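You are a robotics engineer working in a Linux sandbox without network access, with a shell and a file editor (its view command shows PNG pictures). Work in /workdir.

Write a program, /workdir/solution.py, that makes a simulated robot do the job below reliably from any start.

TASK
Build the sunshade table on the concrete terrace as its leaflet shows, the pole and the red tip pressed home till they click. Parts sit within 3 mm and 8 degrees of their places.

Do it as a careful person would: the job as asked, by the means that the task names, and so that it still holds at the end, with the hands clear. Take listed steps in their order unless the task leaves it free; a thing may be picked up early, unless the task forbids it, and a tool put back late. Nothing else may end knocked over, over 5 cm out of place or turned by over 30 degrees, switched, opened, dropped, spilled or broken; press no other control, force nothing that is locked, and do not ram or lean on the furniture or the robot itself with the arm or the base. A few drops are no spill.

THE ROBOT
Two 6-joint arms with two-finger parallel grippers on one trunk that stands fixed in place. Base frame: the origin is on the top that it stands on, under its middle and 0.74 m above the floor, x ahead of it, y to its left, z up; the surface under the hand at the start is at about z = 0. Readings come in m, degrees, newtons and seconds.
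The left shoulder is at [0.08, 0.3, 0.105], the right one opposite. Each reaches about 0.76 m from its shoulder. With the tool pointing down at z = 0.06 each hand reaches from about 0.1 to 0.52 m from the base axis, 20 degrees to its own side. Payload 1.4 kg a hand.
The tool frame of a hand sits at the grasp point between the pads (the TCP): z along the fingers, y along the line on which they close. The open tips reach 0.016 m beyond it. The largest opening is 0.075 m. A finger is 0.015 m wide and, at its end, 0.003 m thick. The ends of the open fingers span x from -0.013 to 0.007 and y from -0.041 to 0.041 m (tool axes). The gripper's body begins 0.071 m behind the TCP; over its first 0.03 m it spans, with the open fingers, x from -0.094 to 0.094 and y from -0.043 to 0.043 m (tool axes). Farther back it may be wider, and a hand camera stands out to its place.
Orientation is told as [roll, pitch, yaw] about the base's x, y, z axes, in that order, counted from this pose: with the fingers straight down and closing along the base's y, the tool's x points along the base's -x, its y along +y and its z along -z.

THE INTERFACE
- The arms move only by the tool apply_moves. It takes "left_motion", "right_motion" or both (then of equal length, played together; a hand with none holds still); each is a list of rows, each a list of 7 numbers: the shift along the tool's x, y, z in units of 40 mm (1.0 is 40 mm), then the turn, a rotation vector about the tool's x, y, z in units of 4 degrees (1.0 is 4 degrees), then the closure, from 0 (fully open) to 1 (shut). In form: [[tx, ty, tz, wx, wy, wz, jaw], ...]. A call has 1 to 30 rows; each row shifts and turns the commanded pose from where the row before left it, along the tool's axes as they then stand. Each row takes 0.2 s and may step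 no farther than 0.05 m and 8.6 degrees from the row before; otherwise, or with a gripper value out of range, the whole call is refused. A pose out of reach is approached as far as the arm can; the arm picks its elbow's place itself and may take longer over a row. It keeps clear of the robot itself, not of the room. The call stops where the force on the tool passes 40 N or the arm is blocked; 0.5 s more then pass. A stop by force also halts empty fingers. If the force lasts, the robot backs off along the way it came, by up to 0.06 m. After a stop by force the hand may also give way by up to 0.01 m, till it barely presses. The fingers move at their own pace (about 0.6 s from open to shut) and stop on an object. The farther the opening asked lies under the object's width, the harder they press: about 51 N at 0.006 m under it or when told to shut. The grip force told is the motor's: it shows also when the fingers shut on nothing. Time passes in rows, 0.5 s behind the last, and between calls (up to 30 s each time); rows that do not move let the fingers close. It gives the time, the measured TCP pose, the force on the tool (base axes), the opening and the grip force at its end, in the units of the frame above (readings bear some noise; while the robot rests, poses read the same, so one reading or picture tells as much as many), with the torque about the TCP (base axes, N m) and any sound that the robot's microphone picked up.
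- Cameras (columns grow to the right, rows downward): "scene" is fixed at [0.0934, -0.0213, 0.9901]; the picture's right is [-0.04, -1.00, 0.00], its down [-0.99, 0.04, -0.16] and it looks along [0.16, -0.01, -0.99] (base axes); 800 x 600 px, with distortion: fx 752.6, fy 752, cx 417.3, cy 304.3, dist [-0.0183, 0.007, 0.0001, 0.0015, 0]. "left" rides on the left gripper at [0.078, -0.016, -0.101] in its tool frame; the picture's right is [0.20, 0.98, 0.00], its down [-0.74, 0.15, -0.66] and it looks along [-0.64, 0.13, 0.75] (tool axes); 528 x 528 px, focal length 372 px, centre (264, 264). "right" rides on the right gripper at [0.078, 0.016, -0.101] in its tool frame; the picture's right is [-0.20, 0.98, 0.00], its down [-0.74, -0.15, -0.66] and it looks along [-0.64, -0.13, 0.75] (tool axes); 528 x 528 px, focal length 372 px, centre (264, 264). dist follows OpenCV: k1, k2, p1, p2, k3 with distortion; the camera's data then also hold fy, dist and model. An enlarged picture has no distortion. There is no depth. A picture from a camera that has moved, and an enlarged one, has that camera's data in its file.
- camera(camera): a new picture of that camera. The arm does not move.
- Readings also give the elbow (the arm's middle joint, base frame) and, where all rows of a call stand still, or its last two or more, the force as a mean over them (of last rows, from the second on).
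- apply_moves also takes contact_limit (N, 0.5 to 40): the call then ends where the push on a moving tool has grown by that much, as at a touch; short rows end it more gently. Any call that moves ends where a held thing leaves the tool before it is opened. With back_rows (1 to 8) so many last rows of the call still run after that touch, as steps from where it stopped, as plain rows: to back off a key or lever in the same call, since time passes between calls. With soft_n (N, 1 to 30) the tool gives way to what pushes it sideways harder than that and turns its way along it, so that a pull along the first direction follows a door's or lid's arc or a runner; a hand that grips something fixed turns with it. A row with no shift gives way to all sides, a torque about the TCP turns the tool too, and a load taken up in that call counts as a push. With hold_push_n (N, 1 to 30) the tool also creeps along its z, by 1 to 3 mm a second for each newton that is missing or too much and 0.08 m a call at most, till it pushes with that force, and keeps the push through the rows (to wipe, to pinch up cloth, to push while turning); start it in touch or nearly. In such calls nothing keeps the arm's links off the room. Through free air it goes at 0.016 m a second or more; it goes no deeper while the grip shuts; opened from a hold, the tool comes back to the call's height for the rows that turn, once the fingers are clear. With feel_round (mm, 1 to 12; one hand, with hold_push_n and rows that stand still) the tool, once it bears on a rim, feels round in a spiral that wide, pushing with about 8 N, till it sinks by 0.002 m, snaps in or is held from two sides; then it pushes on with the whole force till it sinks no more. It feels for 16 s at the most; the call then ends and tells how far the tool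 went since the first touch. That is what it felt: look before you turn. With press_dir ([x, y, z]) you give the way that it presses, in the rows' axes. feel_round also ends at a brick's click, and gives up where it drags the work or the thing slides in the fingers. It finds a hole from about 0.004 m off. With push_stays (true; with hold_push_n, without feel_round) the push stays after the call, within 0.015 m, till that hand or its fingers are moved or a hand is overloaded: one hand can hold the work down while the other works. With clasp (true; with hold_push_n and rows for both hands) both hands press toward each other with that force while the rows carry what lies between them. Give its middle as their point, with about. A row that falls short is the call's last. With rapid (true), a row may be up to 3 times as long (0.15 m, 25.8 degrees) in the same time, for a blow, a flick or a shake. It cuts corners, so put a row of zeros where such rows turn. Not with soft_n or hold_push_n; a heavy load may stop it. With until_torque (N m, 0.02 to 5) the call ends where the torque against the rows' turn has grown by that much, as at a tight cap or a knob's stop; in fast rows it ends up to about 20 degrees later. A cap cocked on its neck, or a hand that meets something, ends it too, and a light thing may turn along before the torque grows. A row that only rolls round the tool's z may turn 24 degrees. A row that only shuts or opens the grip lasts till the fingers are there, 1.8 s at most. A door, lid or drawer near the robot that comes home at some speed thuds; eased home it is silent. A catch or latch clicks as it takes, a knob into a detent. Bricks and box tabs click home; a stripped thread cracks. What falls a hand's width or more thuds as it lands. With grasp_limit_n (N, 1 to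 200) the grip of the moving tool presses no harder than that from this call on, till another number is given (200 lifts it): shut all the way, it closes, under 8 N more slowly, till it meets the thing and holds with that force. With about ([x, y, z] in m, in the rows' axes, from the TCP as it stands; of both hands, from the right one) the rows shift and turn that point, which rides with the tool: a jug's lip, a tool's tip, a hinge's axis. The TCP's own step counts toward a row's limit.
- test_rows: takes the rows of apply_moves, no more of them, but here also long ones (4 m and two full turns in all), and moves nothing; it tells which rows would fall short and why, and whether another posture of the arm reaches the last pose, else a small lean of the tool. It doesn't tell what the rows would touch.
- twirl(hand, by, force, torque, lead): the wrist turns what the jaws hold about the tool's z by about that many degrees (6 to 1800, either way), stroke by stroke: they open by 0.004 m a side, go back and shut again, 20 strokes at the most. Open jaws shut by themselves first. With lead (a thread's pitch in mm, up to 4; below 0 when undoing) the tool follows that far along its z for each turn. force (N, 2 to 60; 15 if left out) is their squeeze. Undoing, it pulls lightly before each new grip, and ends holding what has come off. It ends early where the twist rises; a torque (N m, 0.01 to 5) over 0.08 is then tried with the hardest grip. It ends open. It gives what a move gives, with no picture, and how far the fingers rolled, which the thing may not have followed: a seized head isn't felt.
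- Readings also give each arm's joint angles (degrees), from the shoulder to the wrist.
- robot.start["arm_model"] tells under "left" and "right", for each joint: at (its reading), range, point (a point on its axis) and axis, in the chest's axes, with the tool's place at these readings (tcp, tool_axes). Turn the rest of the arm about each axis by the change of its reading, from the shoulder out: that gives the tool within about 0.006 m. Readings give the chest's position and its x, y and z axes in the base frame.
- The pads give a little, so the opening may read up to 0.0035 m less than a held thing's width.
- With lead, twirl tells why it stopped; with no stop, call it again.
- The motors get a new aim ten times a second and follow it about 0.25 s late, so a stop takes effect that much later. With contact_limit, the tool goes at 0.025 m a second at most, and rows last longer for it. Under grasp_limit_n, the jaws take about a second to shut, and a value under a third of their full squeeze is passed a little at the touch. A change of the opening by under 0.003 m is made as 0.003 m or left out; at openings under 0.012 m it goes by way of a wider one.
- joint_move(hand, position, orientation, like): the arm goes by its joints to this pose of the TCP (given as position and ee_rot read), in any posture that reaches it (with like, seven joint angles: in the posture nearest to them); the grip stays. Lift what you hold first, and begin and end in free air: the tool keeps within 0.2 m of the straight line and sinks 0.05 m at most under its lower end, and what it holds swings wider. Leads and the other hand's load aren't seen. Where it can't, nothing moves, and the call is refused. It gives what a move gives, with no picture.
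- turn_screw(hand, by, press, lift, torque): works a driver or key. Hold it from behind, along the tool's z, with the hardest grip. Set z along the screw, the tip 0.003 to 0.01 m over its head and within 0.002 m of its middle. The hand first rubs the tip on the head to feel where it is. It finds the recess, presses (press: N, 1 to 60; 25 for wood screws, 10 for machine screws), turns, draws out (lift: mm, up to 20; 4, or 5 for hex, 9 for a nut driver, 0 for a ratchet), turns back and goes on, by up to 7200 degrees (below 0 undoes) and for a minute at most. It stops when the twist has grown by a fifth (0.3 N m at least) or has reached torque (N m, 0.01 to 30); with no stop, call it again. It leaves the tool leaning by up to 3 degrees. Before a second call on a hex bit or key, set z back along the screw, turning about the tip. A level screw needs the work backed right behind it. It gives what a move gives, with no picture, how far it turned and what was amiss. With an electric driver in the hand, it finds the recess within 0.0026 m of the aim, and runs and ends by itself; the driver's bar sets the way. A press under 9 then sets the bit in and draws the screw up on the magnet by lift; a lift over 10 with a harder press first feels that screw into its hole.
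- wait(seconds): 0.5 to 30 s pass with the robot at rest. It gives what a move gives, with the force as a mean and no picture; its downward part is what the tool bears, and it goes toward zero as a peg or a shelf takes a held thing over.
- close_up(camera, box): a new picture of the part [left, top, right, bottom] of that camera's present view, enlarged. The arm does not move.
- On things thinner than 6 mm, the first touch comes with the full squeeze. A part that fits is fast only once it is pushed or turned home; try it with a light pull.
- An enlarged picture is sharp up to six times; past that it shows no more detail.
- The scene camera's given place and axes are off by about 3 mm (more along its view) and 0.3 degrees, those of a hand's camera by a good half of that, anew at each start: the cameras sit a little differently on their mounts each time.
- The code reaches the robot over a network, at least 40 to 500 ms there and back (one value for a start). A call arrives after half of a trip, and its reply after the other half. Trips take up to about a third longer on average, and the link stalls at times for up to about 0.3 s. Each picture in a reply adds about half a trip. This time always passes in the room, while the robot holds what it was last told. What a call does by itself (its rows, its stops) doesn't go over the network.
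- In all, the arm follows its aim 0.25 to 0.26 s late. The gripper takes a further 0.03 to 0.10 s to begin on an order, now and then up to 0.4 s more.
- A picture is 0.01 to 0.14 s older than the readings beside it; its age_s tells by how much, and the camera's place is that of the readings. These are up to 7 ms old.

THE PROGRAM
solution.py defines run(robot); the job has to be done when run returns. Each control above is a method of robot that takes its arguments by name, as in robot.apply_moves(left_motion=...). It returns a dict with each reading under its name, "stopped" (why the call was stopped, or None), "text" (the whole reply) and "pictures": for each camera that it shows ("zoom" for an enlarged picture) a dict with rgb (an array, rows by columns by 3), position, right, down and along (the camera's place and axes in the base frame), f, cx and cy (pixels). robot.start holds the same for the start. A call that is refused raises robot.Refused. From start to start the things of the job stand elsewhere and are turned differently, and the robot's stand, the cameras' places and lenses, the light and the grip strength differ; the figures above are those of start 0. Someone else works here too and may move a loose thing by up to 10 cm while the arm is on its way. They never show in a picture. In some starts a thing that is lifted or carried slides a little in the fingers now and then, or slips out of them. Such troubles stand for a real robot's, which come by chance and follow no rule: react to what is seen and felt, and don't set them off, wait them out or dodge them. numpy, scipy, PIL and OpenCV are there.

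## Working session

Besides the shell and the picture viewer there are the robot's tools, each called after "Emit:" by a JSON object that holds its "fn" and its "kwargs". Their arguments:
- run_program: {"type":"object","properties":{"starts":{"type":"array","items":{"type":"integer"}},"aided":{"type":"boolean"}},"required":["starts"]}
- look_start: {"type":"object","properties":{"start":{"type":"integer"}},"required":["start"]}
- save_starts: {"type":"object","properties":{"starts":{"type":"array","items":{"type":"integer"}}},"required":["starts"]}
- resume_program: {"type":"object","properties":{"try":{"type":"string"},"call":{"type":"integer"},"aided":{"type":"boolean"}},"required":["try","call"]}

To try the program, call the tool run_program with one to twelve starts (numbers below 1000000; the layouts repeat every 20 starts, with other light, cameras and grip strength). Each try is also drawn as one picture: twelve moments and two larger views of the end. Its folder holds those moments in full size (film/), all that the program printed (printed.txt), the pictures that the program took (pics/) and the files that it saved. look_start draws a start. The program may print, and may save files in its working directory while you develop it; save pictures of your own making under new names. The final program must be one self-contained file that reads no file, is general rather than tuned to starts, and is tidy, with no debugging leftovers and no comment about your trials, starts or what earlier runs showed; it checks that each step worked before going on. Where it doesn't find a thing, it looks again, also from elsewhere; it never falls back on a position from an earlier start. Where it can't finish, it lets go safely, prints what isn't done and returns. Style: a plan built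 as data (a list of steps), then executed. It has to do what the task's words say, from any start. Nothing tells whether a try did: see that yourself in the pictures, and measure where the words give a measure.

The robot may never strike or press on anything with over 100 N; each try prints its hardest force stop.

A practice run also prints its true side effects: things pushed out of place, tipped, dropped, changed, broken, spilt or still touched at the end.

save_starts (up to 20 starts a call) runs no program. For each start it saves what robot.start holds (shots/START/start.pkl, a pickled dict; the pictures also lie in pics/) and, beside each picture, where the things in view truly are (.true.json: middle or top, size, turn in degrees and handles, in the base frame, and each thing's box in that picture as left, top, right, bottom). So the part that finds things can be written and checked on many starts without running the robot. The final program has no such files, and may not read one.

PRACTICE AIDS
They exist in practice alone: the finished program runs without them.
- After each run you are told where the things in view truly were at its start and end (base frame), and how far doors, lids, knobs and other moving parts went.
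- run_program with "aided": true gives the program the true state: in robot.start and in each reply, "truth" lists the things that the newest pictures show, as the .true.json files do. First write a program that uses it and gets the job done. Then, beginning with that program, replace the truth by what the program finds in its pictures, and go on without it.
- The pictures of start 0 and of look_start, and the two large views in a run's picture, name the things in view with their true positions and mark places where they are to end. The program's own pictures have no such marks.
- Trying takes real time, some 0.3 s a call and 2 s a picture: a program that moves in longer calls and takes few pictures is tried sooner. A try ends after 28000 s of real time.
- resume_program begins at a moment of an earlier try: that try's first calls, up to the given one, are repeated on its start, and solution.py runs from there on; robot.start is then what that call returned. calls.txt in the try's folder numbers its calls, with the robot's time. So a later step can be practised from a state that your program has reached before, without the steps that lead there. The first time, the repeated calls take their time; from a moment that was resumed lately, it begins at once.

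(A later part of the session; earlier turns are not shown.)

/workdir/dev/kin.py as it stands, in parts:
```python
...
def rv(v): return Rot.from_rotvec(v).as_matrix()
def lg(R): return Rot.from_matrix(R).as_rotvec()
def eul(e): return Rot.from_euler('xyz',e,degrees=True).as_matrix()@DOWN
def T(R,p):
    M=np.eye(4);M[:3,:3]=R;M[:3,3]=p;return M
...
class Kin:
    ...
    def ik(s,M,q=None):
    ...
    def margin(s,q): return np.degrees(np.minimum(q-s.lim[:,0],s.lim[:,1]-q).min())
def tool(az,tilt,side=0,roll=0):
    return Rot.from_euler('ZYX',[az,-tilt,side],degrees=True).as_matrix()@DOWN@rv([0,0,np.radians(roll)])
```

View /workdir/view/a.png

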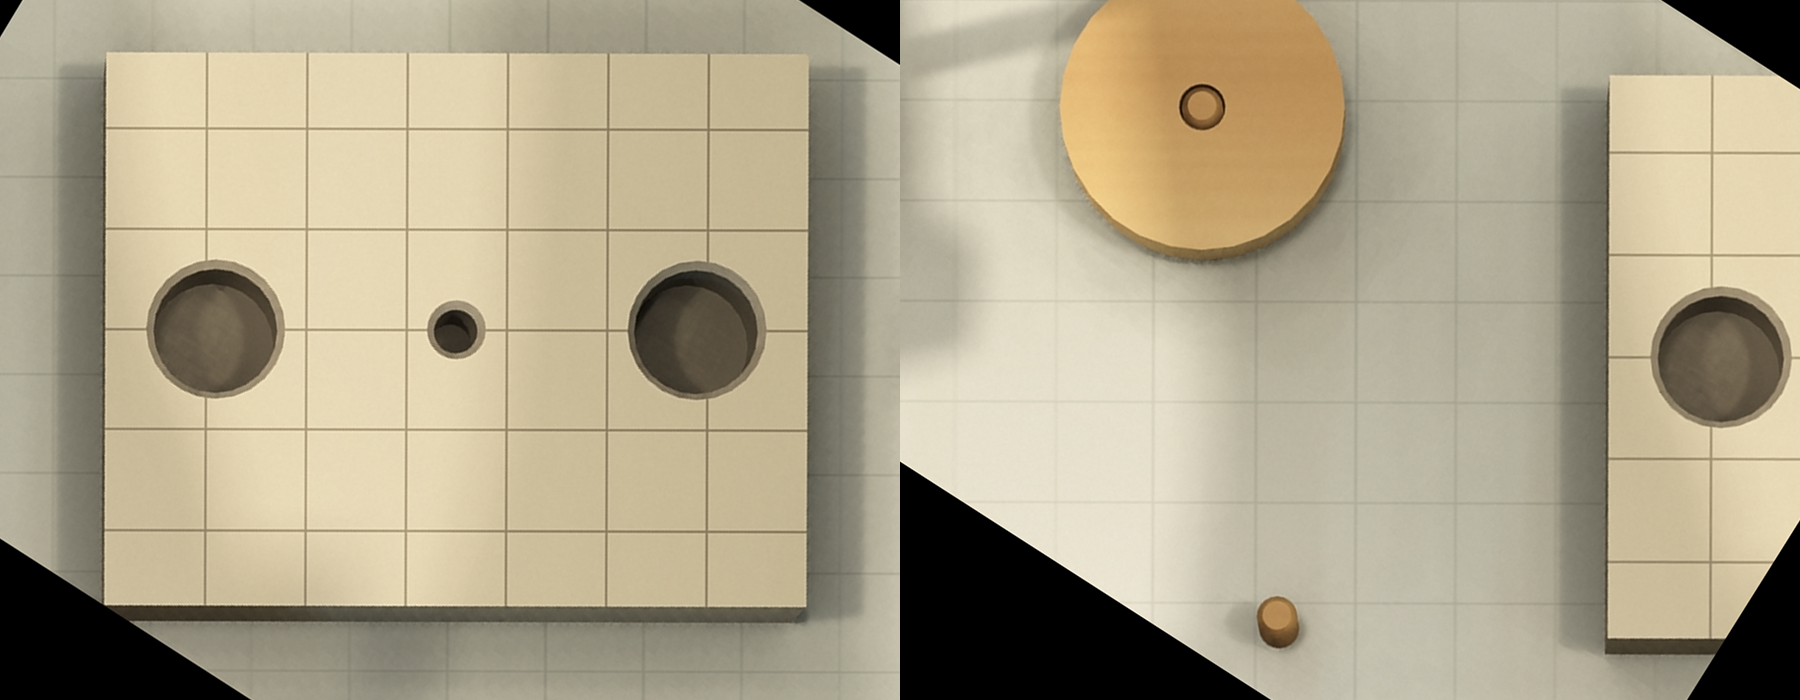

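```bash
cd /workdir; cat dev/kin.py > solution.py; cat >> solution.py <<'E'
import time,pickle
def pose(r,h): return T(eul(r[h+'_ee_rot']),r[h+'_position'])
def rows_between(A,B,jaw,step=0.03,turn=6,n=None):
    d=np.linalg.norm(B[:3,3]-A[:3,3]); w=lg(A[:3,:3].T@B[:3,:3])
    n=n or max(1,int(np.ceil(max(d/step,np.degrees(np.linalg.norm(w))/turn))))
    out=[];R=A[:3,:3]
    for i in range(n):
        out.append([float(x) for x in np.r_[R.T@(B[:3,3]-A[:3,3])/n/0.04,np.degrees(w)/n/4,jaw]]); R=R@rv(w/n)
    return out
def run(robot):
    cmd={h:pose(robot.start,h) for h in('left','right')}
    log=[]
    def go(h,B,jaw=0,**k):
        rows=rows_between(cmd[h],B,jaw)
        for i in range(0,len(rows),30):
            r=robot.apply_moves(**{h+'_motion':rows[i:i+30]},**k)
            if r['stopped']: print(r['stopped'])
        cmd[h]=B
        return r
    ter=np.array([t['centre'] for t in robot.start['truth'] if t['name']=='concrete terrace'][0])
    home={}
    for h,s in(('left',1),('right',-1)):
        home[h]=T(tool(0,20),[0.38,s*0.295,0.2]); go(h,T(tool(0,15),[0.397,s*0.295,0.19]));go(h,home[h])
    rng=np.random.default_rng(1)
    for h,s in(('left',1),('right',-1)):
        K=Kin(robot.start,h)
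        go(h,T(tool(-s*45,25),[0.28,ter[1]+s*0.05,0.2]))
        n=0
        cam=np.array([0.078,-s*0.016,-0.101]); look=np.array([-0.45,s*0.1,0.89])
        while n<36:
            p=ter+np.array([rng.uniform(-0.16,0.05),rng.uniform(-0.12,0.12)+s*0.04,rng.uniform(0.07,0.2)])
            az=np.degrees(np.arctan2(p[1]-s*0.3,p[0]-0.06))
            M=T(tool(az+rng.uniform(-40,40),rng.uniform(-15,45),rng.uniform(-20,20),rng.uniform(-50,50)),p)
            c=M[:3,:3]@cam+p; d=M[:3,:3].T@(ter-c); d/=np.linalg.norm(d)
            l=np.array([-0.38,s*0.1,0.92])
            if d@l<np.cos(np.radians(13)) or c[2]<0.1: continue
            q,ok=K.ik(M)
            if not ok or K.margin(q)<6: continue
            good=True
            A=cmd[h];w=lg(A[:3,:3].T@M[:3,:3])
            for t in np.linspace(0,1,6):
                q,ok=K.ik(T(A[:3,:3]@rv(w*t),A[:3,3]*(1-t)+p*t))
                good&=ok and K.margin(q)>3
            if not good: continue
            r=go(h,M); 
            pic=robot.camera(camera=h)['pictures'][h]
            log.append(dict(h=h,cmd=M,r={k:v for k,v in r.items() if k not in('pictures',)},pic=pic)); n+=1
        go(h,T(tool(-s*45,25),[0.28,ter[1]+s*0.05,0.2])); go(h,home[h])
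    pickle.dump(dict(start=robot.start,log=log,ter=ter),open('cal.pkl','wb'))
E
```

```text
(no output)
```

Emit:
{"fn": "run_program", "kwargs": {"starts": [12,1,0], "aided": true}}

```text
start 12: the program ran to its end; ended at 243 s after 154 calls; force stops 0; side effects: none; picture: runs/005_start12/film.png
truly, at the start (base frame, m): toy stool middle [0.287, -0.267, 0.025], turned -113.0 degrees; toy stool middle [0.23, 0.061, 0.025], turned 121.0 degrees; short paper sleeve middle [0.421, 0.24, 0.007], turned 179.0 degrees; round table top middle [0.38, 0.07, 0.015], turned -90.0 degrees; long paper sleeve middle [0.335, 0.215, 0.031], turned -47.0 degrees; large canopy middle [0.417, -0.287, 0.027], turned 171.0 degrees; small canopy middle [0.286, -0.375, 0.02], turned -23.0 degrees; bamboo pole middle [0.385, 0.162, 0.084], turned 90.0 degrees; sunshade tip middle [0.25, 0.141, 0.013], turned 146.0 degrees; concrete terrace middle [0.33, -0.08, 0.015], turned -90.0 degrees; sunshade work board middle [0.34, -0.08, 0.012], turned -90.0 degrees; sunshade table leaflet middle [0.606, -0.062, 0.133], turned -91.0 degrees; tower staircase middle [0.275, -0.6, 0.035], turned -90.0 degrees; water chute middle [0.438, -0.667, 0.048], turned -90.0 degrees; wooden parts holder middle [0.41, -0.675, 0.044], turned -90.0 degrees; beaded lane line middle [0.375, -0.675, 0.023], turned -90.0 degrees
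truly, at the end (base frame, m): toy stool middle [0.287, -0.267, 0.025], turned -113.0 degrees; toy stool middle [0.23, 0.061, 0.025], turned 121.0 degrees; short paper sleeve middle [0.421, 0.24, 0.007], turned 179.0 degrees; round table top middle [0.38, 0.07, 0.015], turned -90.0 degrees; long paper sleeve middle [0.335, 0.215, 0.031], turned -47.0 degrees; large canopy middle [0.417, -0.287, 0.027], turned 171.0 degrees; small canopy middle [0.286, -0.375, 0.02], turned -23.0 degrees; bamboo pole middle [0.385, 0.162, 0.084], turned 90.0 degrees; sunshade tip middle [0.25, 0.141, 0.013], turned 146.0 degrees; tower staircase middle [0.275, -0.6, 0.035], turned -90.0 degrees; concrete terrace middle [0.33, -0.08, 0.015], turned -90.0 degrees; sunshade work board middle [0.34, -0.08, 0.012], turned -90.0 degrees; wooden parts holder middle [0.41, -0.675, 0.044], turned -90.0 degrees; water chute middle [0.438, -0.667, 0.048], turned -90.0 degrees; beaded lane line middle [0.375, -0.675, 0.023], turned -90.0 degrees; slide tower middle [0.275, -0.68, 0.041], turned -90.0 degrees

start 1: the program ran to its end; ended at 221 s after 154 calls; force stops 0; side effects: none; picture: runs/005_start1/film.png
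truly, at the start (base frame, m): toy stool middle [0.234, 0.091, 0.025], turned 58.0 degrees; toy stool middle [0.19, -0.069, 0.013], turned 83.0 degrees; short paper sleeve middle [0.249, 0.015, 0.021], turned 46.0 degrees; round table top middle [0.38, 0.12, 0.015], turned -90.0 degrees; long paper sleeve middle [0.255, 0.137, 0.031], turned -4.0 degrees; large canopy middle [0.38, -0.197, 0.027], turned -90.0 degrees; small canopy middle [0.378, -0.329, 0.02], turned -156.0 degrees; bamboo pole middle [0.385, 0.212, 0.084], turned 90.0 degrees; sunshade tip middle [0.241, 0.229, 0.013], turned -140.0 degrees; sunshade table leaflet middle [0.601, -0.122, 0.133], turned -93.0 degrees; concrete terrace middle [0.33, -0.03, 0.015], turned -90.0 degrees; tower staircase middle [0.275, -0.55, 0.035], turned -90.0 degrees; sunshade work board middle [0.34, -0.03, 0.012], turned -90.0 degrees; water chute middle [0.438, -0.617, 0.048], turned -90.0 degrees; wooden parts holder middle [0.41, -0.625, 0.044], turned -90.0 degrees; beaded lane line middle [0.375, -0.625, 0.023], turned -90.0 degrees
truly, at the end (base frame, m): toy stool middle [0.234, 0.091, 0.025], turned 58.0 degrees; toy stool middle [0.19, -0.069, 0.013], turned 83.0 degrees; short paper sleeve middle [0.249, 0.015, 0.021], turned 46.0 degrees; round table top middle [0.38, 0.12, 0.015], turned -90.0 degrees; long paper sleeve middle [0.255, 0.137, 0.031], turned -4.0 degrees; large canopy middle [0.38, -0.197, 0.027], turned -90.0 degrees; small canopy middle [0.378, -0.329, 0.02], turned -156.0 degrees; bamboo pole middle [0.385, 0.212, 0.084], turned 90.0 degrees; sunshade tip middle [0.241, 0.229, 0.013], turned -140.0 degrees; sunshade table leaflet middle [0.601, -0.122, 0.133], turned -93.0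 degrees; concrete terrace middle [0.33, -0.03, 0.015], turned -90.0 degrees; sunshade work board middle [0.34, -0.03, 0.012], turned -90.0 degrees; water chute middle [0.438, -0.617, 0.048], turned -90.0 degrees; wooden parts holder middle [0.41, -0.625, 0.044], turned -90.0 degrees; beaded lane line middle [0.375, -0.625, 0.023], turned -90.0 degrees; slide tower middle [0.275, -0.63, 0.041], turned -90.0 degrees

start 0: the program ran to its end; ended at 232 s after 154 calls; force stops 0; side effects: none; picture: runs/005_start0/film.png
truly, at the start (base frame, m): toy stool middle [0.247, -0.026, 0.025], turned -84.0 degrees; toy stool middle [0.327, -0.31, 0.013], turned -153.0 degrees; short paper sleeve middle [0.241, 0.05, 0.021], turned 106.0 degrees; round table top middle [0.38, 0.17, 0.015], turned -90.0 degrees; long paper sleeve middle [0.256, 0.115, 0.031], turned 121.0 degrees; large canopy middle [0.38, -0.147, 0.027], turned -90.0 degrees; small canopy middle [0.241, -0.289, 0.018], turned 42.0 degrees; bamboo pole middle [0.385, 0.262, 0.084], turned 90.0 degrees; sunshade tip middle [0.241, 0.262, 0.013], turned 106.0 degrees; tower staircase middle [0.275, -0.5, 0.035], turned -90.0 degrees; water chute middle [0.438, -0.567, 0.048], turned -90.0 degrees; wooden parts holder middle [0.41, -0.575, 0.044], turned -90.0 degrees; beaded lane line middle [0.375, -0.575, 0.023], turned -90.0 degrees; sunshade work board middle [0.34, 0.02, 0.012], turned -90.0 degrees; concrete terrace middle [0.33, 0.02, 0.015], turned -90.0 degrees; sunshade table leaflet middle [0.586, 0.017, 0.133], turned -92.0 degrees
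truly, at the end (base frame, m): toy stool middle [0.247, -0.026, 0.025], turned -84.0 degrees; toy stool middle [0.327, -0.31, 0.013], turned -153.0 degrees; short paper sleeve middle [0.241, 0.05, 0.021], turned 106.0 degrees; round table top middle [0.38, 0.17, 0.015], turned -90.0 degrees; long paper sleeve middle [0.256, 0.115, 0.031], turned 121.0 degrees; large canopy middle [0.38, -0.147, 0.027], turned -90.0 degrees; small canopy middle [0.241, -0.289, 0.018], turned 42.0 degrees; bamboo pole middle [0.385, 0.262, 0.084], turned 90.0 degrees; sunshade tip middle [0.241, 0.262, 0.013], turned 106.0 degrees; water chute middle [0.438, -0.567, 0.048], turned -90.0 degrees; wooden parts holder middle [0.41, -0.575, 0.044], turned -90.0 degrees; sunshade work board middle [0.34, 0.02, 0.012], turned -90.0 degrees; beaded lane line middle [0.375, -0.575, 0.023], turned -90.0 degrees; concrete terrace middle [0.33, 0.02, 0.015], turned -90.0 degrees; slide tower middle [0.275, -0.58, 0.041], turned -90.0 degrees; sunshade table leaflet middle [0.586, 0.017, 0.133], turned -92.0 degrees
```

```bash
cd /workdir; df -h /workdir | tail -1; ls runs/005_start12; python3 -c "
import cv2, numpy as np,pickle
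ims=[]
for s in (12,1,0):
    d=pickle.load(open(f'runs/005_start{s}/cal.pkl','rb'))
    ims.append(np.hstack([cv2.resize(d['log'][i]['pic']['rgb'][...,::-1],(400,400),interpolation=cv2.INTER_AREA) for i in (0,5,40,50)]))
cv2.imwrite('view/a.png',np.vstack(ims))
"
```

```text
/dev/vda        252G  1.8G   80G   3% /
cal.pkl
calls.txt
film
film.png
pics
printed.txt
solution.py
```

View /workdir/view/a.png

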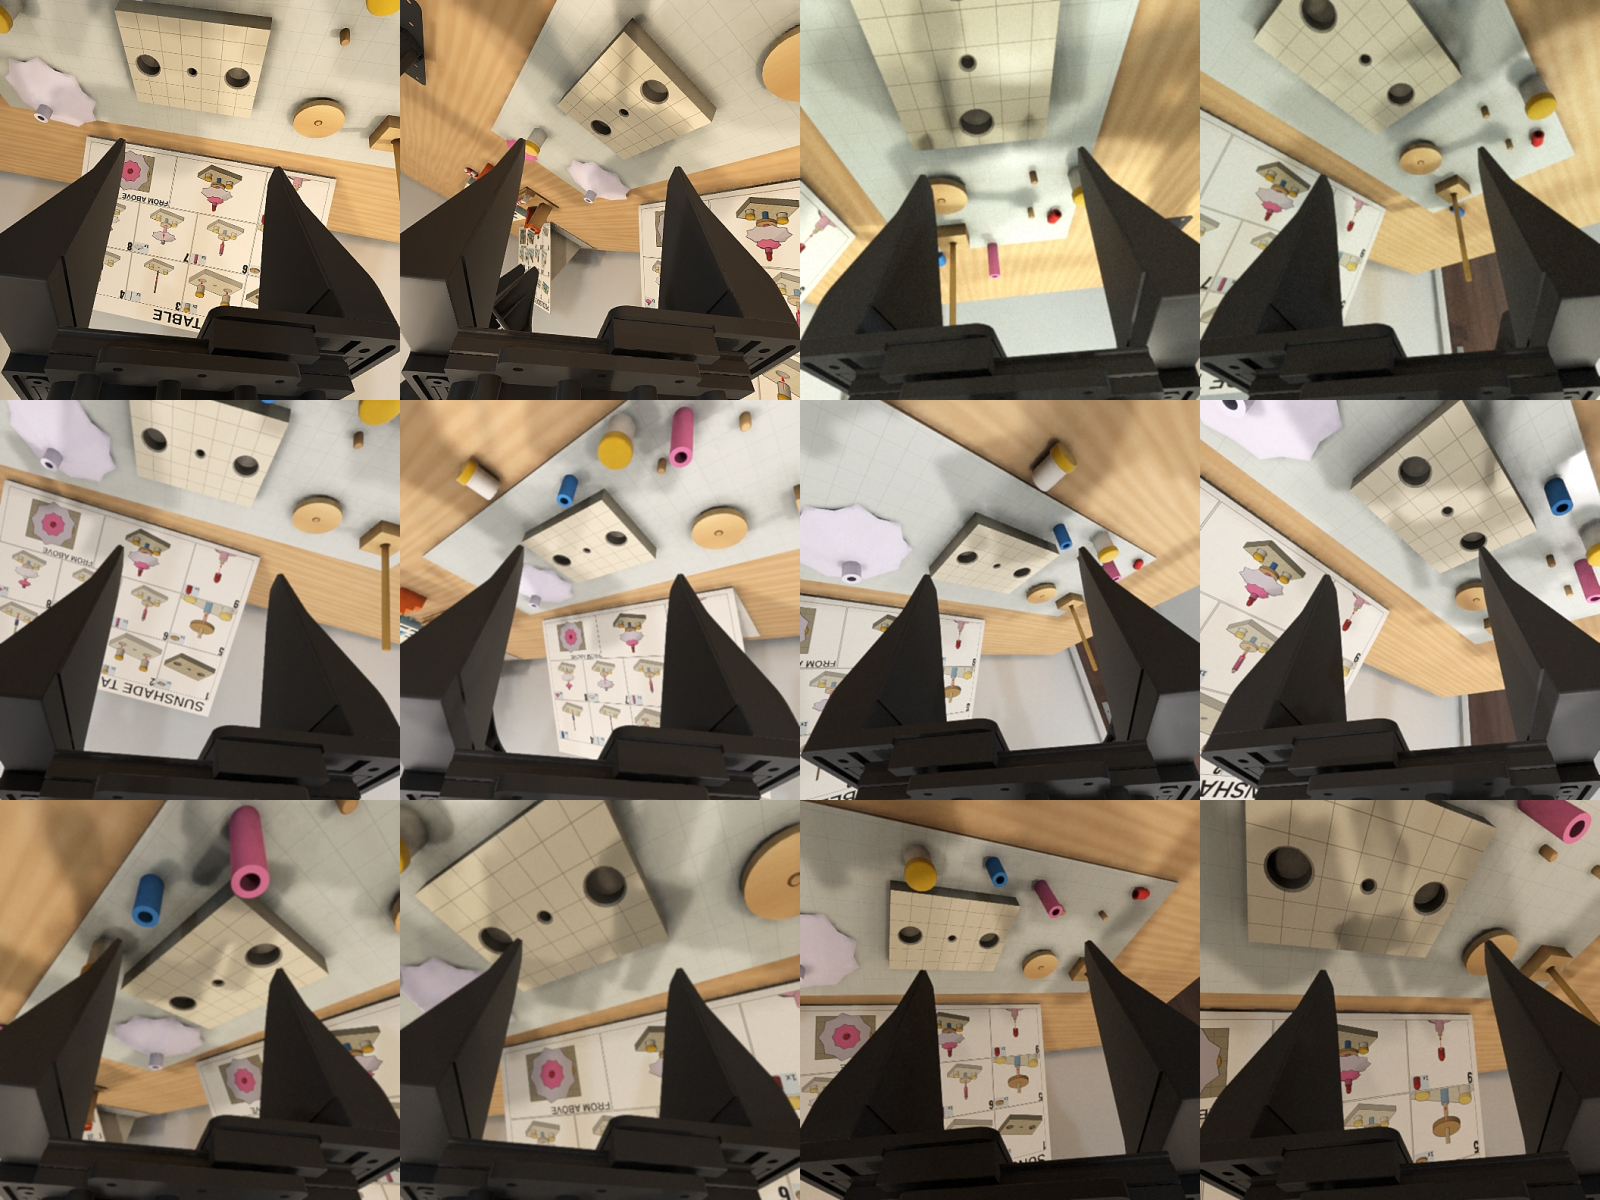

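```bash
cd /workdir; cat > dev/vis.py <<'E'
import numpy as np, cv2
from kin import *
def inv(M): return T(M[:3,:3].T,-M[:3,:3].T@M[:3,3])
def app(M,P): return P@M[:3,:3].T+M[:3,3]
def ortho(R):
    u,_,v=np.linalg.svd(R); return u@v
class View:
    def __init__(s,pic):
        rgb=np.asarray(pic['rgb']); s.f,s.cx,s.cy=pic['f'],pic['cx']-.5,pic['cy']-.5
        if pic.get('dist') is not None:
            K=np.array([[s.f,0,s.cx],[0,pic['fy'],s.cy],[0,0,1]]); N=K.copy();N[1,1]=s.f
            rgb=cv2.undistort(rgb,K,np.array(pic['dist']),None,N)
        s.rgb=rgb; s.h,s.w=rgb.shape[:2]
        s.pose=T(ortho(np.c_[pic['right'],pic['down'],pic['along']]),pic['position'])
        s.log=cv2.GaussianBlur(np.log(rgb.astype('f4')+20),(0,0),0.7)
    def pix(s,Q):
        z=np.maximum(Q[...,2:],1e-3)
        return Q[...,:2]/z*s.f+[s.cx,s.cy]
    def sample(s,uv,img=None):
        uv=uv.astype('f4')
        return cv2.remap(s.log if img is None else img,uv[...,0],uv[...,1],cv2.INTER_LINEAR,borderMode=cv2.BORDER_REPLICATE)
def line(a,b,step,kind=0):
    a=np.array(a,float);b=np.array(b,float);L=np.linalg.norm(b-a);n=max(2,int(L/step))
    t=(np.arange(n)+.5)/n
    return np.c_[a+t[:,None]*(b-a),np.tile((b-a)/L,(n,1)),np.full(n,kind)]
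def ring(c,r,n,kind=0):
    a=(np.arange(n)+.5)*2*np.pi/n
    return np.c_[c[0]+r*np.cos(a),c[1]+r*np.sin(a),np.full(n,c[2]),-np.sin(a),np.cos(a),0*a,np.full(n,kind)]
def terrace(eye):
    z=.024;C=[(.055,.07),(-.055,.07),(-.055,-.07),(.055,-.07)];E=[]
    for i in range(4): E.append(line((*C[i],z),(*C[(i+1)%4],z),.004))
    G=[line((x,-.067,z),(x,.067,z),.004,1) for x in(-.04,-.02,0,.02,.04)]+[line((-.052,y,z),(.052,y,z),.004,1) for y in(-.05,-.03,-.01,.01,.03,.05)]
    G=np.vstack(G)
    for y,r in((-.048,.0137),(0,.0058),(.048,.0137)):
        G=G[np.hypot(G[:,0],G[:,1]-y)>r+.003]; E.append(ring((0,y,z),r,24 if y else 10))
    return np.vstack(E+[G])
def board(eye):
    z=.006;C=[(.13,.3),(-.11,.3),(-.11,-.3),(.13,-.3)]
    return np.vstack([line((*C[i],z),(*C[(i+1)%4],z),.01) for i in range(4)])
def normals(v,M,E):
    Q=app(M,E[:,:3]); uv=v.pix(Q); t=v.pix(Q+1e-4*E[:,3:6]@M[:3,:3].T)-uv
    t/=np.linalg.norm(t,axis=1,keepdims=True)+1e-12
    ok=(Q[:,2]>.02)&(uv[:,0]>3)&(uv[:,0]<v.w-4)&(uv[:,1]>3)&(uv[:,1]<v.h-4)
    return uv,np.c_[t[:,1],-t[:,0]],ok
def response(v,uv,n,kind,L):
    o=np.arange(-L-2,L+2.01,.5); t=np.c_[-n[:,1],n[:,0]]
    p=sum(v.sample(uv[:,None]+o[None,:,None]*n[:,None]+k*t[:,None]) for k in(-1.5,0,1.5))/3
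    st=np.linalg.norm(p[:,6:-2]-p[:,2:-6],axis=2)
    g=p.mean(2); ln=np.minimum(g[:,:-8],g[:,8:])-g[:,4:-4]; ln2=(g[:,:-8]+g[:,8:])/2-g[:,4:-4]
    R=np.where(kind[:,None]==1,np.where(ln>0,ln2*6,0),st)
    return o[4:-4],R
def match(v,M,E,L):
    uv,n,ok=normals(v,M,E); E=E[ok];uv=uv[ok];n=n[ok]
    o,R=response(v,uv,n,E[:,6],L)
    pk=np.zeros_like(R,bool); pk[:,1:-1]=(R[:,1:-1]>=R[:,:-2])&(R[:,1:-1]>R[:,2:])
    S=np.where(pk,np.tanh(R/.25)*np.exp(-.5*(o/(.6*L))**2),0)
    j=np.clip(S.argmax(1),1,len(o)-2);i=np.arange(len(j))
    a,b,c=R[i,j-1],R[i,j],R[i,j+1]
    d=o[j]+.25*np.clip((a-c)/np.minimum(a-2*b+c,-1e-6),-1,1)
    w=np.where(pk[i,j]&(b>.05),np.tanh(b/.2),0)
    return E[:,:3],uv+d[:,None]*n,n,w
def fields(v):
    if not hasattr(v,'F'):
        im=cv2.GaussianBlur(v.log,(0,0),.8); gx=cv2.Sobel(im,-1,1,0)/8;gy=cv2.Sobel(im,-1,0,1)/8
        F=[]
        for k in range(8):
            a=k*np.pi/8;c,s=np.cos(a),np.sin(a)
            al=np.linalg.norm(gx*c+gy*s,axis=2);ac=np.linalg.norm(gy*c-gx*s,axis=2)
            F.append(cv2.GaussianBlur(cv2.dilate(np.tanh(np.maximum(al-1.5*ac,0).astype('f4')/.02),np.ones((2,2))),(0,0),1.2))
        F=np.array(F); v.F=F-F.mean(0)*.5
    return v.F
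def coarse(v,Ms,E):
    F=fields(v);out=[]
    for M in Ms:
        uv,n,ok=normals(v,M,E)
        k=np.round(np.arctan2(n[ok,1],n[ok,0])/(np.pi/8)).astype(int)%8; u=np.round(uv[ok]).astype(int)
        out.append(F[k,u[:,1],u[:,0]].sum())
    return np.array(out)
def shift_search(v,M,E,R):
    F=np.pad(fields(v),((0,0),(R,R),(R,R)))
    uv,n,ok=normals(v,M,E)
    k=np.round(np.arctan2(n[ok,1],n[ok,0])/(np.pi/8)).astype(int)%8; u=np.round(uv[ok]).astype(int)
    S=np.zeros((2*R+1,2*R+1),'f4')
    for kk,(x,y) in zip(k,u): S+=F[kk,y:y+2*R+1,x:x+2*R+1]
    y,x=np.unravel_index(S.argmax(),S.shape)
    return S[y,x],uv[ok].mean(0),np.array([x-R,y-R])
def twist(x): return T(rv(x[3:]),x[:3])
def refine(v,M,model,sig,Ls=(5,3,2,2)):
    x=np.zeros(6)
    for L in Ls:
        Mx=M@twist(x); E=model(inv(Mx)[:3,3])
        P,uv,n,w=match(v,Mx,E,L)
        f=lambda x:((v.pix(app(M@twist(x),P))-uv)*n).sum(1)
        for it in range(4):
            r=f(x);J=np.array([(f(x+1e-6*e)-r)/1e-6 for e in np.eye(6)]).T
            W=w/(1+(r/(.2*L))**2)**2/.5**2
            H=J.T@(J*W[:,None])+np.diag(1/sig**2)
            x=x-np.linalg.solve(H,J.T@(W*r)+x/sig**2)
    r=f(x)
    return M@twist(x),H,((abs(r)<.6)&(w>0)).sum(),len(r),np.sqrt((W*r*r).sum()/W.sum())
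def turn_to(v,a,b):
    a=np.r_[a-[v.cx,v.cy],v.f];b=np.r_[b-[v.cx,v.cy],v.f];a/=np.linalg.norm(a);b/=np.linalg.norm(b)
    return T(rv(np.cross(a,b)),[0,0,0])
def draw(v,M,E,im=None,col=(0,255,0),k=2):
    if im is None: im=cv2.resize(v.rgb[...,::-1],None,fx=k,fy=k,interpolation=cv2.INTER_CUBIC)
    uv,n,ok=normals(v,M,E)
    for p in uv[ok]: cv2.circle(im,tuple(np.round(((p+.5)*k-.5)*16).astype(int)),16,col,-1,cv2.LINE_AA,4)
    return im
E
cat > dev/t3.py <<'E'
import sys;sys.path.insert(0,'dev')
from vis import *
import pickle,time
np.set_printoptions(precision=1,suppress=True,linewidth=200)
for f in sys.argv[1:]:
    d=pickle.load(open(f+'/cal.pkl','rb'));W=T(np.eye(3),[d['ter'][0],d['ter'][1],0]);out=[];ims=[]
    for i,l in enumerate(d['log']):
        t0=time.time()
        v=View(l['pic']);M=inv(v.pose)@W;E=terrace(None);best=None
        for rz in(-4,-2,0,2,4):
          for dz in(-.008,0,.008):
            M1=M@twist([0,0,dz,0,0,np.radians(rz)])
            s,c,sh=shift_search(v,M1,E,50)
            if best is None or s>best[0]: best=(s,turn_to(v,c,c+sh)@M1)
        M2,H,n,N,rms=refine(v,best[1],terrace,np.array([.01,.01,.01,.05,.05,.05]),(5,4,3,2,2))
        M2,H,n,N,rms=refine(v,M2,lambda e:np.vstack([terrace(e),board(e)]),np.array([.01,.01,.01,.05,.05,.05]),(3,2,2))
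        C=W@inv(M2)
        h=l['h'];TR=T(eul(l['r'][h+'_ee_rot']),l['r'][h+'_position']);TT=C@inv(v.pose)@TR
        if i%4==0: print(i,h,n,N,'%.2f'%rms,'dp',(TT[:3,3]-TR[:3,3])*1e3,'dr',np.degrees(lg(TT[:3,:3]@TR[:3,:3].T)),'dr tool',np.degrees(lg(TR[:3,:3].T@TT[:3,:3])),l['r'][h+'_joint angles'])
        out.append(dict(h=h,cam=C,read=v.pose,H=H,n=n,N=N,rms=rms,r=l['r'],cmd=l['cmd'],M=M2))
        if i in(0,5,40,50): ims.append(draw(v,M2,np.vstack([E,board(0)]))[:500])
    pickle.dump((d['start'],out),open(f+'/fit.pkl','wb'))
cv2.imwrite('view/a.png',np.vstack([np.hstack(ims[:2]),np.hstack(ims[2:])]))
E
python3 dev/t3.py runs/005_start12 runs/005_start1 runs/005_start0
```

```text
0 left 497 527 0.11 dp [ 0.3 10.3 -5.5] dr [ 3.4  1.2 -4.1] dr tool [-1.2  2.3  4.9] [66.2, 12.8, 0.0, 71.7, 73.5, 108.5, 58.1]
4 left 509 583 0.11 dp [ 0.2  7.1 -1.2] dr [ 1.1  0.7 -4.3] dr tool [1.6 1.9 3.7] [49.5, -9.3, 0.0, 100.0, 67.5, 79.1, -4.0]
8 left 507 581 0.12 dp [-0.6  7.5 -2.5] dr [ 1.2  0.3 -4.3] dr tool [1.5 2.1 3.7] [41.6, -13.2, 0.0, 116.5, 46.3, 76.1, 2.6]
12 left 404 431 0.12 dp [ 0.8  8.8 -4.9] dr [ 1.9 -0.3 -4.3] dr tool [1.4 2.2 3.9] [45.5, 11.5, 0.0, 99.9, 29.8, 76.0, 2.2]
16 left 485 571 0.15 dp [ 0.8  7.7 -3.8] dr [ 2.2  0.3 -4.5] dr tool [2.7 1.1 4.1] [50.6, -1.4, 0.0, 116.1, 30.3, 83.2, -34.5]
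20 left 510 586 0.14 dp [ 1.9  7.4 -1.3] dr [ 2.6  1.9 -4.1] dr tool [2.6 1.3 4.3] [63.9, -3.9, 0.0, 99.3, 68.1, 100.5, -28.5]
24 left 496 578 0.14 dp [ 0.1  5.2 -0.9] dr [ 1.3  1.3 -4.3] dr tool [2.7 0.4 3.8] [49.9, -1.1, 0.0, 93.8, 69.1, 82.8, -48.6]
28 left 487 575 0.10 dp [ 3.7  9.7 -2.4] dr [ 2.8  1.7 -4. ] dr tool [1.  2.6 4.4] [72.0, 17.7, 0.0, 74.5, 76.8, 102.5, 12.7]
32 left 506 546 0.11 dp [ 0.2  8.7 -5.4] dr [ 2.8  0.2 -4.5] dr tool [1.4 2.4 4.5] [54.0, -4.9, 0.0, 112.2, 34.5, 92.2, 5.2]
36 right 430 474 0.15 dp [-4.5 11.   1.8] dr [ 2.  -5.9  1.8] dr tool [-0.2 -5.7 -3. ] [29.8, 11.9, 0.0, 93.5, 63.2, 79.6, 10.1]
40 right 317 491 0.15 dp [-3.2 -5.1 -0. ] dr [ 3.2 -5.5  1.8] dr tool [ 5.2 -2.3 -3.3] [37.7, 19.9, 0.0, 81.6, 79.1, 75.3, -57.8]
44 right 460 557 0.16 dp [-2.3  2.7 -0.4] dr [ 0.1 -7.1  1.6] dr tool [ 1.6 -4.6 -5.4] [6.8, -9.5, 0.0, 113.7, 67.3, 55.7, -13.0]
48 right 446 503 0.14 dp [-5.8 15.1  1.2] dr [ 3.1 -4.6  1.5] dr tool [ 1.5 -5.4 -1.2] [42.2, 12.2, 0.0, 87.7, 73.1, 94.6, -8.6]
52 right 196 556 0.22 dp [ 5.  29.  13.6] dr [ 2.8  2.1 -0.6] dr tool [-1.5  2.5  2. ] [70.8, -11.7, 0.0, 110.0, 68.8, 117.3, 82.7]
56 right 307 471 0.13 dp [-9.9 -2.3  8.7] dr [ 3.6 -4.2  1.3] dr tool [ 2.5 -5.  -1.3] [54.8, -14.4, 0.0, 113.8, 55.2, 95.0, -19.7]
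60 right 474 559 0.17 dp [-3.5  8.9 11.3] dr [ 2.  -6.1  1.2] dr tool [ 4.2 -4.  -3. ] [26.8, -34.4, 0.0, 115.0, 71.1, 75.8, -43.6]
64 right 471 559 0.16 dp [-6.1 15.5  8.8] dr [ 3.5 -5.1  1.1] dr tool [ 2.5 -5.3 -2.1] [45.9, -28.1, 0.0, 127.8, 53.4, 84.7, -19.4]
68 right 422 492 0.15 dp [-2.7  8.4 -3.1] dr [ 1.7 -6.2  1.9] dr tool [ 3.5 -4.5 -3.7] [22.6, 25.8, 0.0, 70.5, 86.0, 72.7, -28.8]
0 left 421 488 0.11 dp [ 1.2 -4.1 -1.5] dr [ 1.2 -2.4  0.2] dr tool [-1.1 -2.3  0.7] [63.0, 2.5, 0.0, 83.7, 72.2, 108.7, 58.5]
4 left 435 506 0.14 dp [-0.5 -3.6 -2.4] dr [ 1.9 -2.4 -0.4] dr tool [-2.9 -0.3  1. ] [46.0, 24.6, 0.0, 78.1, 64.8, 89.4, 0.9]
8 left 454 512 0.13 dp [ 0.7 -3.5 -0.4] dr [ 1.4 -2.4  0.2] dr tool [-2.6 -0.6  0.6] [58.6, 11.0, 0.0, 88.7, 61.5, 108.7, 6.5]
12 left 508 556 0.14 dp [-0.2 -3.7 -2.2] dr [ 1.7 -2.5  0.2] dr tool [-2.6  0.9  1.1] [50.3, 0.3, 0.0, 100.1, 54.6, 79.2, -19.8]
16 left 414 569 0.17 dp [ 0.2 -3.3 -0.6] dr [ 1.6 -2.1  0.6] dr tool [-2.2  1.2  1.1] [44.4, -9.8, 0.0, 123.2, 31.6, 82.7, -34.4]
20 left 463 588 0.17 dp [ 1.6 -3.2  0.3] dr [ 1.1 -2.7  0.1] dr tool [-2.7  0.8  0.6] [58.6, -11.7, 0.0, 106.3, 69.3, 100.9, -27.3]
24 left 468 561 0.16 dp [ 2.8 -3.7 -1.7] dr [ 1.  -2.1  1. ] dr tool [-2.3 -0.7  0.8] [61.5, -26.3, 0.0, 124.7, 39.4, 90.7, 14.4]
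28 left 433 470 0.12 dp [-0.4 -2.9 -0.6] dr [ 1.5 -2.3  0.5] dr tool [-1.4  2.2  1. ] [48.0, -11.3, 0.0, 102.8, 59.1, 76.5, -62.6]
32 left 479 555 0.14 dp [ 1.4 -3.9 -1.7] dr [ 0.8 -2.4  0.3] dr tool [-2.  -1.5  0.6] [69.1, 5.0, 0.0, 84.7, 68.0, 103.5, 31.9]
36 right 442 482 0.11 dp [-4.7  0.3 -2.2] dr [-0.5 -0.9 -0.4] dr tool [ 0.1 -1.1 -0. ] [54.6, -13.4, 0.0, 110.9, 54.7, 109.3, 75.7]
40 right 485 589 0.13 dp [-2.2 -3.4 -2.1] dr [-0.5 -0.9 -0.2] dr tool [ 1.  -0.2 -0.3] [30.3, -29.4, 0.0, 117.2, 71.8, 73.4, -15.3]
44 right 506 561 0.13 dp [-2.5 -3.7 -1.8] dr [-0.7 -0.8 -0.2] dr tool [ 1.   0.1 -0.3] [27.8, -7.0, 0.0, 103.9, 63.7, 63.8, -20.0]
48 right 478 522 0.14 dp [ 1.6 -5.3 -1.8] dr [-0.7 -0.8 -0.6] dr tool [0.9 0.8 0.1] [42.2, 0.8, 0.0, 109.3, 49.4, 69.8, -49.8]
52 right 502 569 0.14 dp [-0.5 -4.1 -0.3] dr [-0.4 -0.9 -0.3] dr tool [ 0.8  0.4 -0.3] [51.8, -38.5, 0.0, 134.5, 46.2, 89.3, -43.1]
56 right 491 576 0.16 dp [-3.5 -3.3 -1.4] dr [-0.8 -0.6 -0.1] dr tool [ 1.  -0.1 -0.2] [19.2, -4.0, 0.0, 109.0, 64.8, 56.5, -9.5]
60 right 443 567 0.14 dp [-0.1 -3.9 -1.2] dr [-0.6 -0.4 -0.3] dr tool [ 0.4  0.7 -0.2] [8.5, -5.1, 0.0, 111.1, 56.5, 50.4, -81.4]
64 right 479 537 0.13 dp [-2.4 -2.9 -1. ] dr [-0.6 -1.1 -0.2] dr tool [ 1.3  0.1 -0.1] [44.9, 15.1, 0.0, 73.6, 80.4, 82.8, -20.1]
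68 right 418 458 0.12 dp [-5.2  0.3 -1.4] dr [-0.8 -1.  -0.1] dr tool [ 0.4 -1.2 -0.2] [35.7, 17.6, 0.0, 85.4, 61.3, 84.6, 58.4]
0 left 433 567 0.18 dp [ 4.   5.6 -3.7] dr [ 1.   2.2 -1.9] dr tool [1.9 1.9 1.4] [50.2, -1.8, 0.0, 113.3, 49.1, 89.9, -8.2]
4 left 455 567 0.17 dp [ 1.5  2.7 -6.1] dr [ 2.   1.7 -2.4] dr tool [2.5 1.3 2.1] [53.5, -25.4, 0.0, 119.8, 49.2, 97.8, -28.0]
8 left 421 526 0.15 dp [ 3.7  6.9 -4.7] dr [ 1.5  2.8 -1.8] dr tool [1.7 2.5 2.2] [53.9, 1.7, 0.0, 98.9, 60.3, 109.2, 6.7]
12 left 450 560 0.15 dp [ 1.4  3.3 -3.7] dr [ 0.8  1.8 -2.2] dr tool [2.2 1.5 1.4] [43.8, -8.1, 0.0, 107.8, 55.4, 79.2, -20.6]
16 left 390 439 0.13 dp [ 3.   5.8 -2.5] dr [ 0.5  2.4 -2. ] dr tool [1.3 2.4 1.6] [45.5, 30.0, 0.0, 66.2, 73.0, 87.4, 11.0]
20 left 380 438 0.14 dp [ 4.7  6.8 -1.4] dr [-0.2  2.5 -1.2] dr tool [1.5 2.2 0.9] [40.6, 40.8, 0.0, 56.1, 81.3, 83.5, 10.1]
24 left 459 573 0.16 dp [ 4.2  6.7 -5.3] dr [ 1.9  2.2 -1.8] dr tool [1.6 2.5 1.8] [67.3, -12.1, 0.0, 106.3, 67.3, 102.2, 4.9]
28 left 406 487 0.15 dp [4.1 3.3 0.1] dr [-1.   1.9 -1.4] dr tool [1.7 1.7 1. ] [32.4, 37.4, 0.0, 65.8, 78.3, 70.2, 6.7]
32 left 460 522 0.12 dp [-1.   1.1 -4.3] dr [ 0.9  1.6 -2.1] dr tool [ 2.5 -0.3  1.2] [41.3, -18.8, 0.0, 108.9, 61.5, 76.9, -62.7]
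36 right 370 562 0.14 dp [-12.1  -2.4  10.2] dr [ 4.5 -1.8 -0.5] dr tool [ 2.3 -4.   1.5] [54.9, -24.3, 0.0, 126.5, 37.7, 95.4, -36.9]
40 right 507 580 0.14 dp [-9.2 19.8 -2.3] dr [ 4.4 -2.  -1.4] dr tool [-2.5 -4.2  1.4] [56.1, 4.5, 0.0, 80.1, 80.0, 87.6, 26.7]
44 right 469 539 0.12 dp [-10.8  14.2   6.5] dr [ 4.5 -2.2 -0.6] dr tool [-4.6 -1.6  1.4] [54.1, -11.8, 0.0, 104.0, 53.1, 94.8, 66.5]
48 right 507 565 0.13 dp [-16.1  22.9  -2.9] dr [ 4.6 -0.8 -1.2] dr tool [ 0.9 -4.1  2.4] [68.3, -5.3, 0.0, 99.5, 69.0, 102.3, -19.9]
52 right 362 556 0.13 dp [-7.2 -0.8 -1.2] dr [ 4.1 -2.7 -1.1] dr tool [ 1.3 -4.7  1.4] [47.3, 13.5, 0.0, 80.8, 70.2, 90.8, -21.2]
56 right 470 539 0.14 dp [-4.4 12.9 -1.3] dr [ 3.3 -3.7 -1. ] dr tool [-2.3 -4.5 -0.8] [33.3, 5.1, 0.0, 88.3, 72.3, 67.7, 21.8]
60 right 208 437 0.16 dp [-11.7  -0.8   1.9] dr [ 4.8 -1.2 -0.8] dr tool [ 3.6 -3.1  1.7] [61.4, 2.9, 0.0, 112.0, 36.5, 95.6, -58.2]
64 right 475 584 0.13 dp [-13.4  21.4  -7.6] dr [ 4.7 -1.1 -1.6] dr tool [-2.3 -3.8  2.5] [67.4, 5.6, 0.0, 86.6, 81.0, 100.3, 23.4]
68 right 409 453 0.12 dp [-6.  11.1 -1.1] dr [ 3.7 -3.5 -1.1] dr tool [-4.5 -2.5  0.8] [41.2, 25.5, 0.0, 74.4, 64.4, 85.2, 58.8]
```

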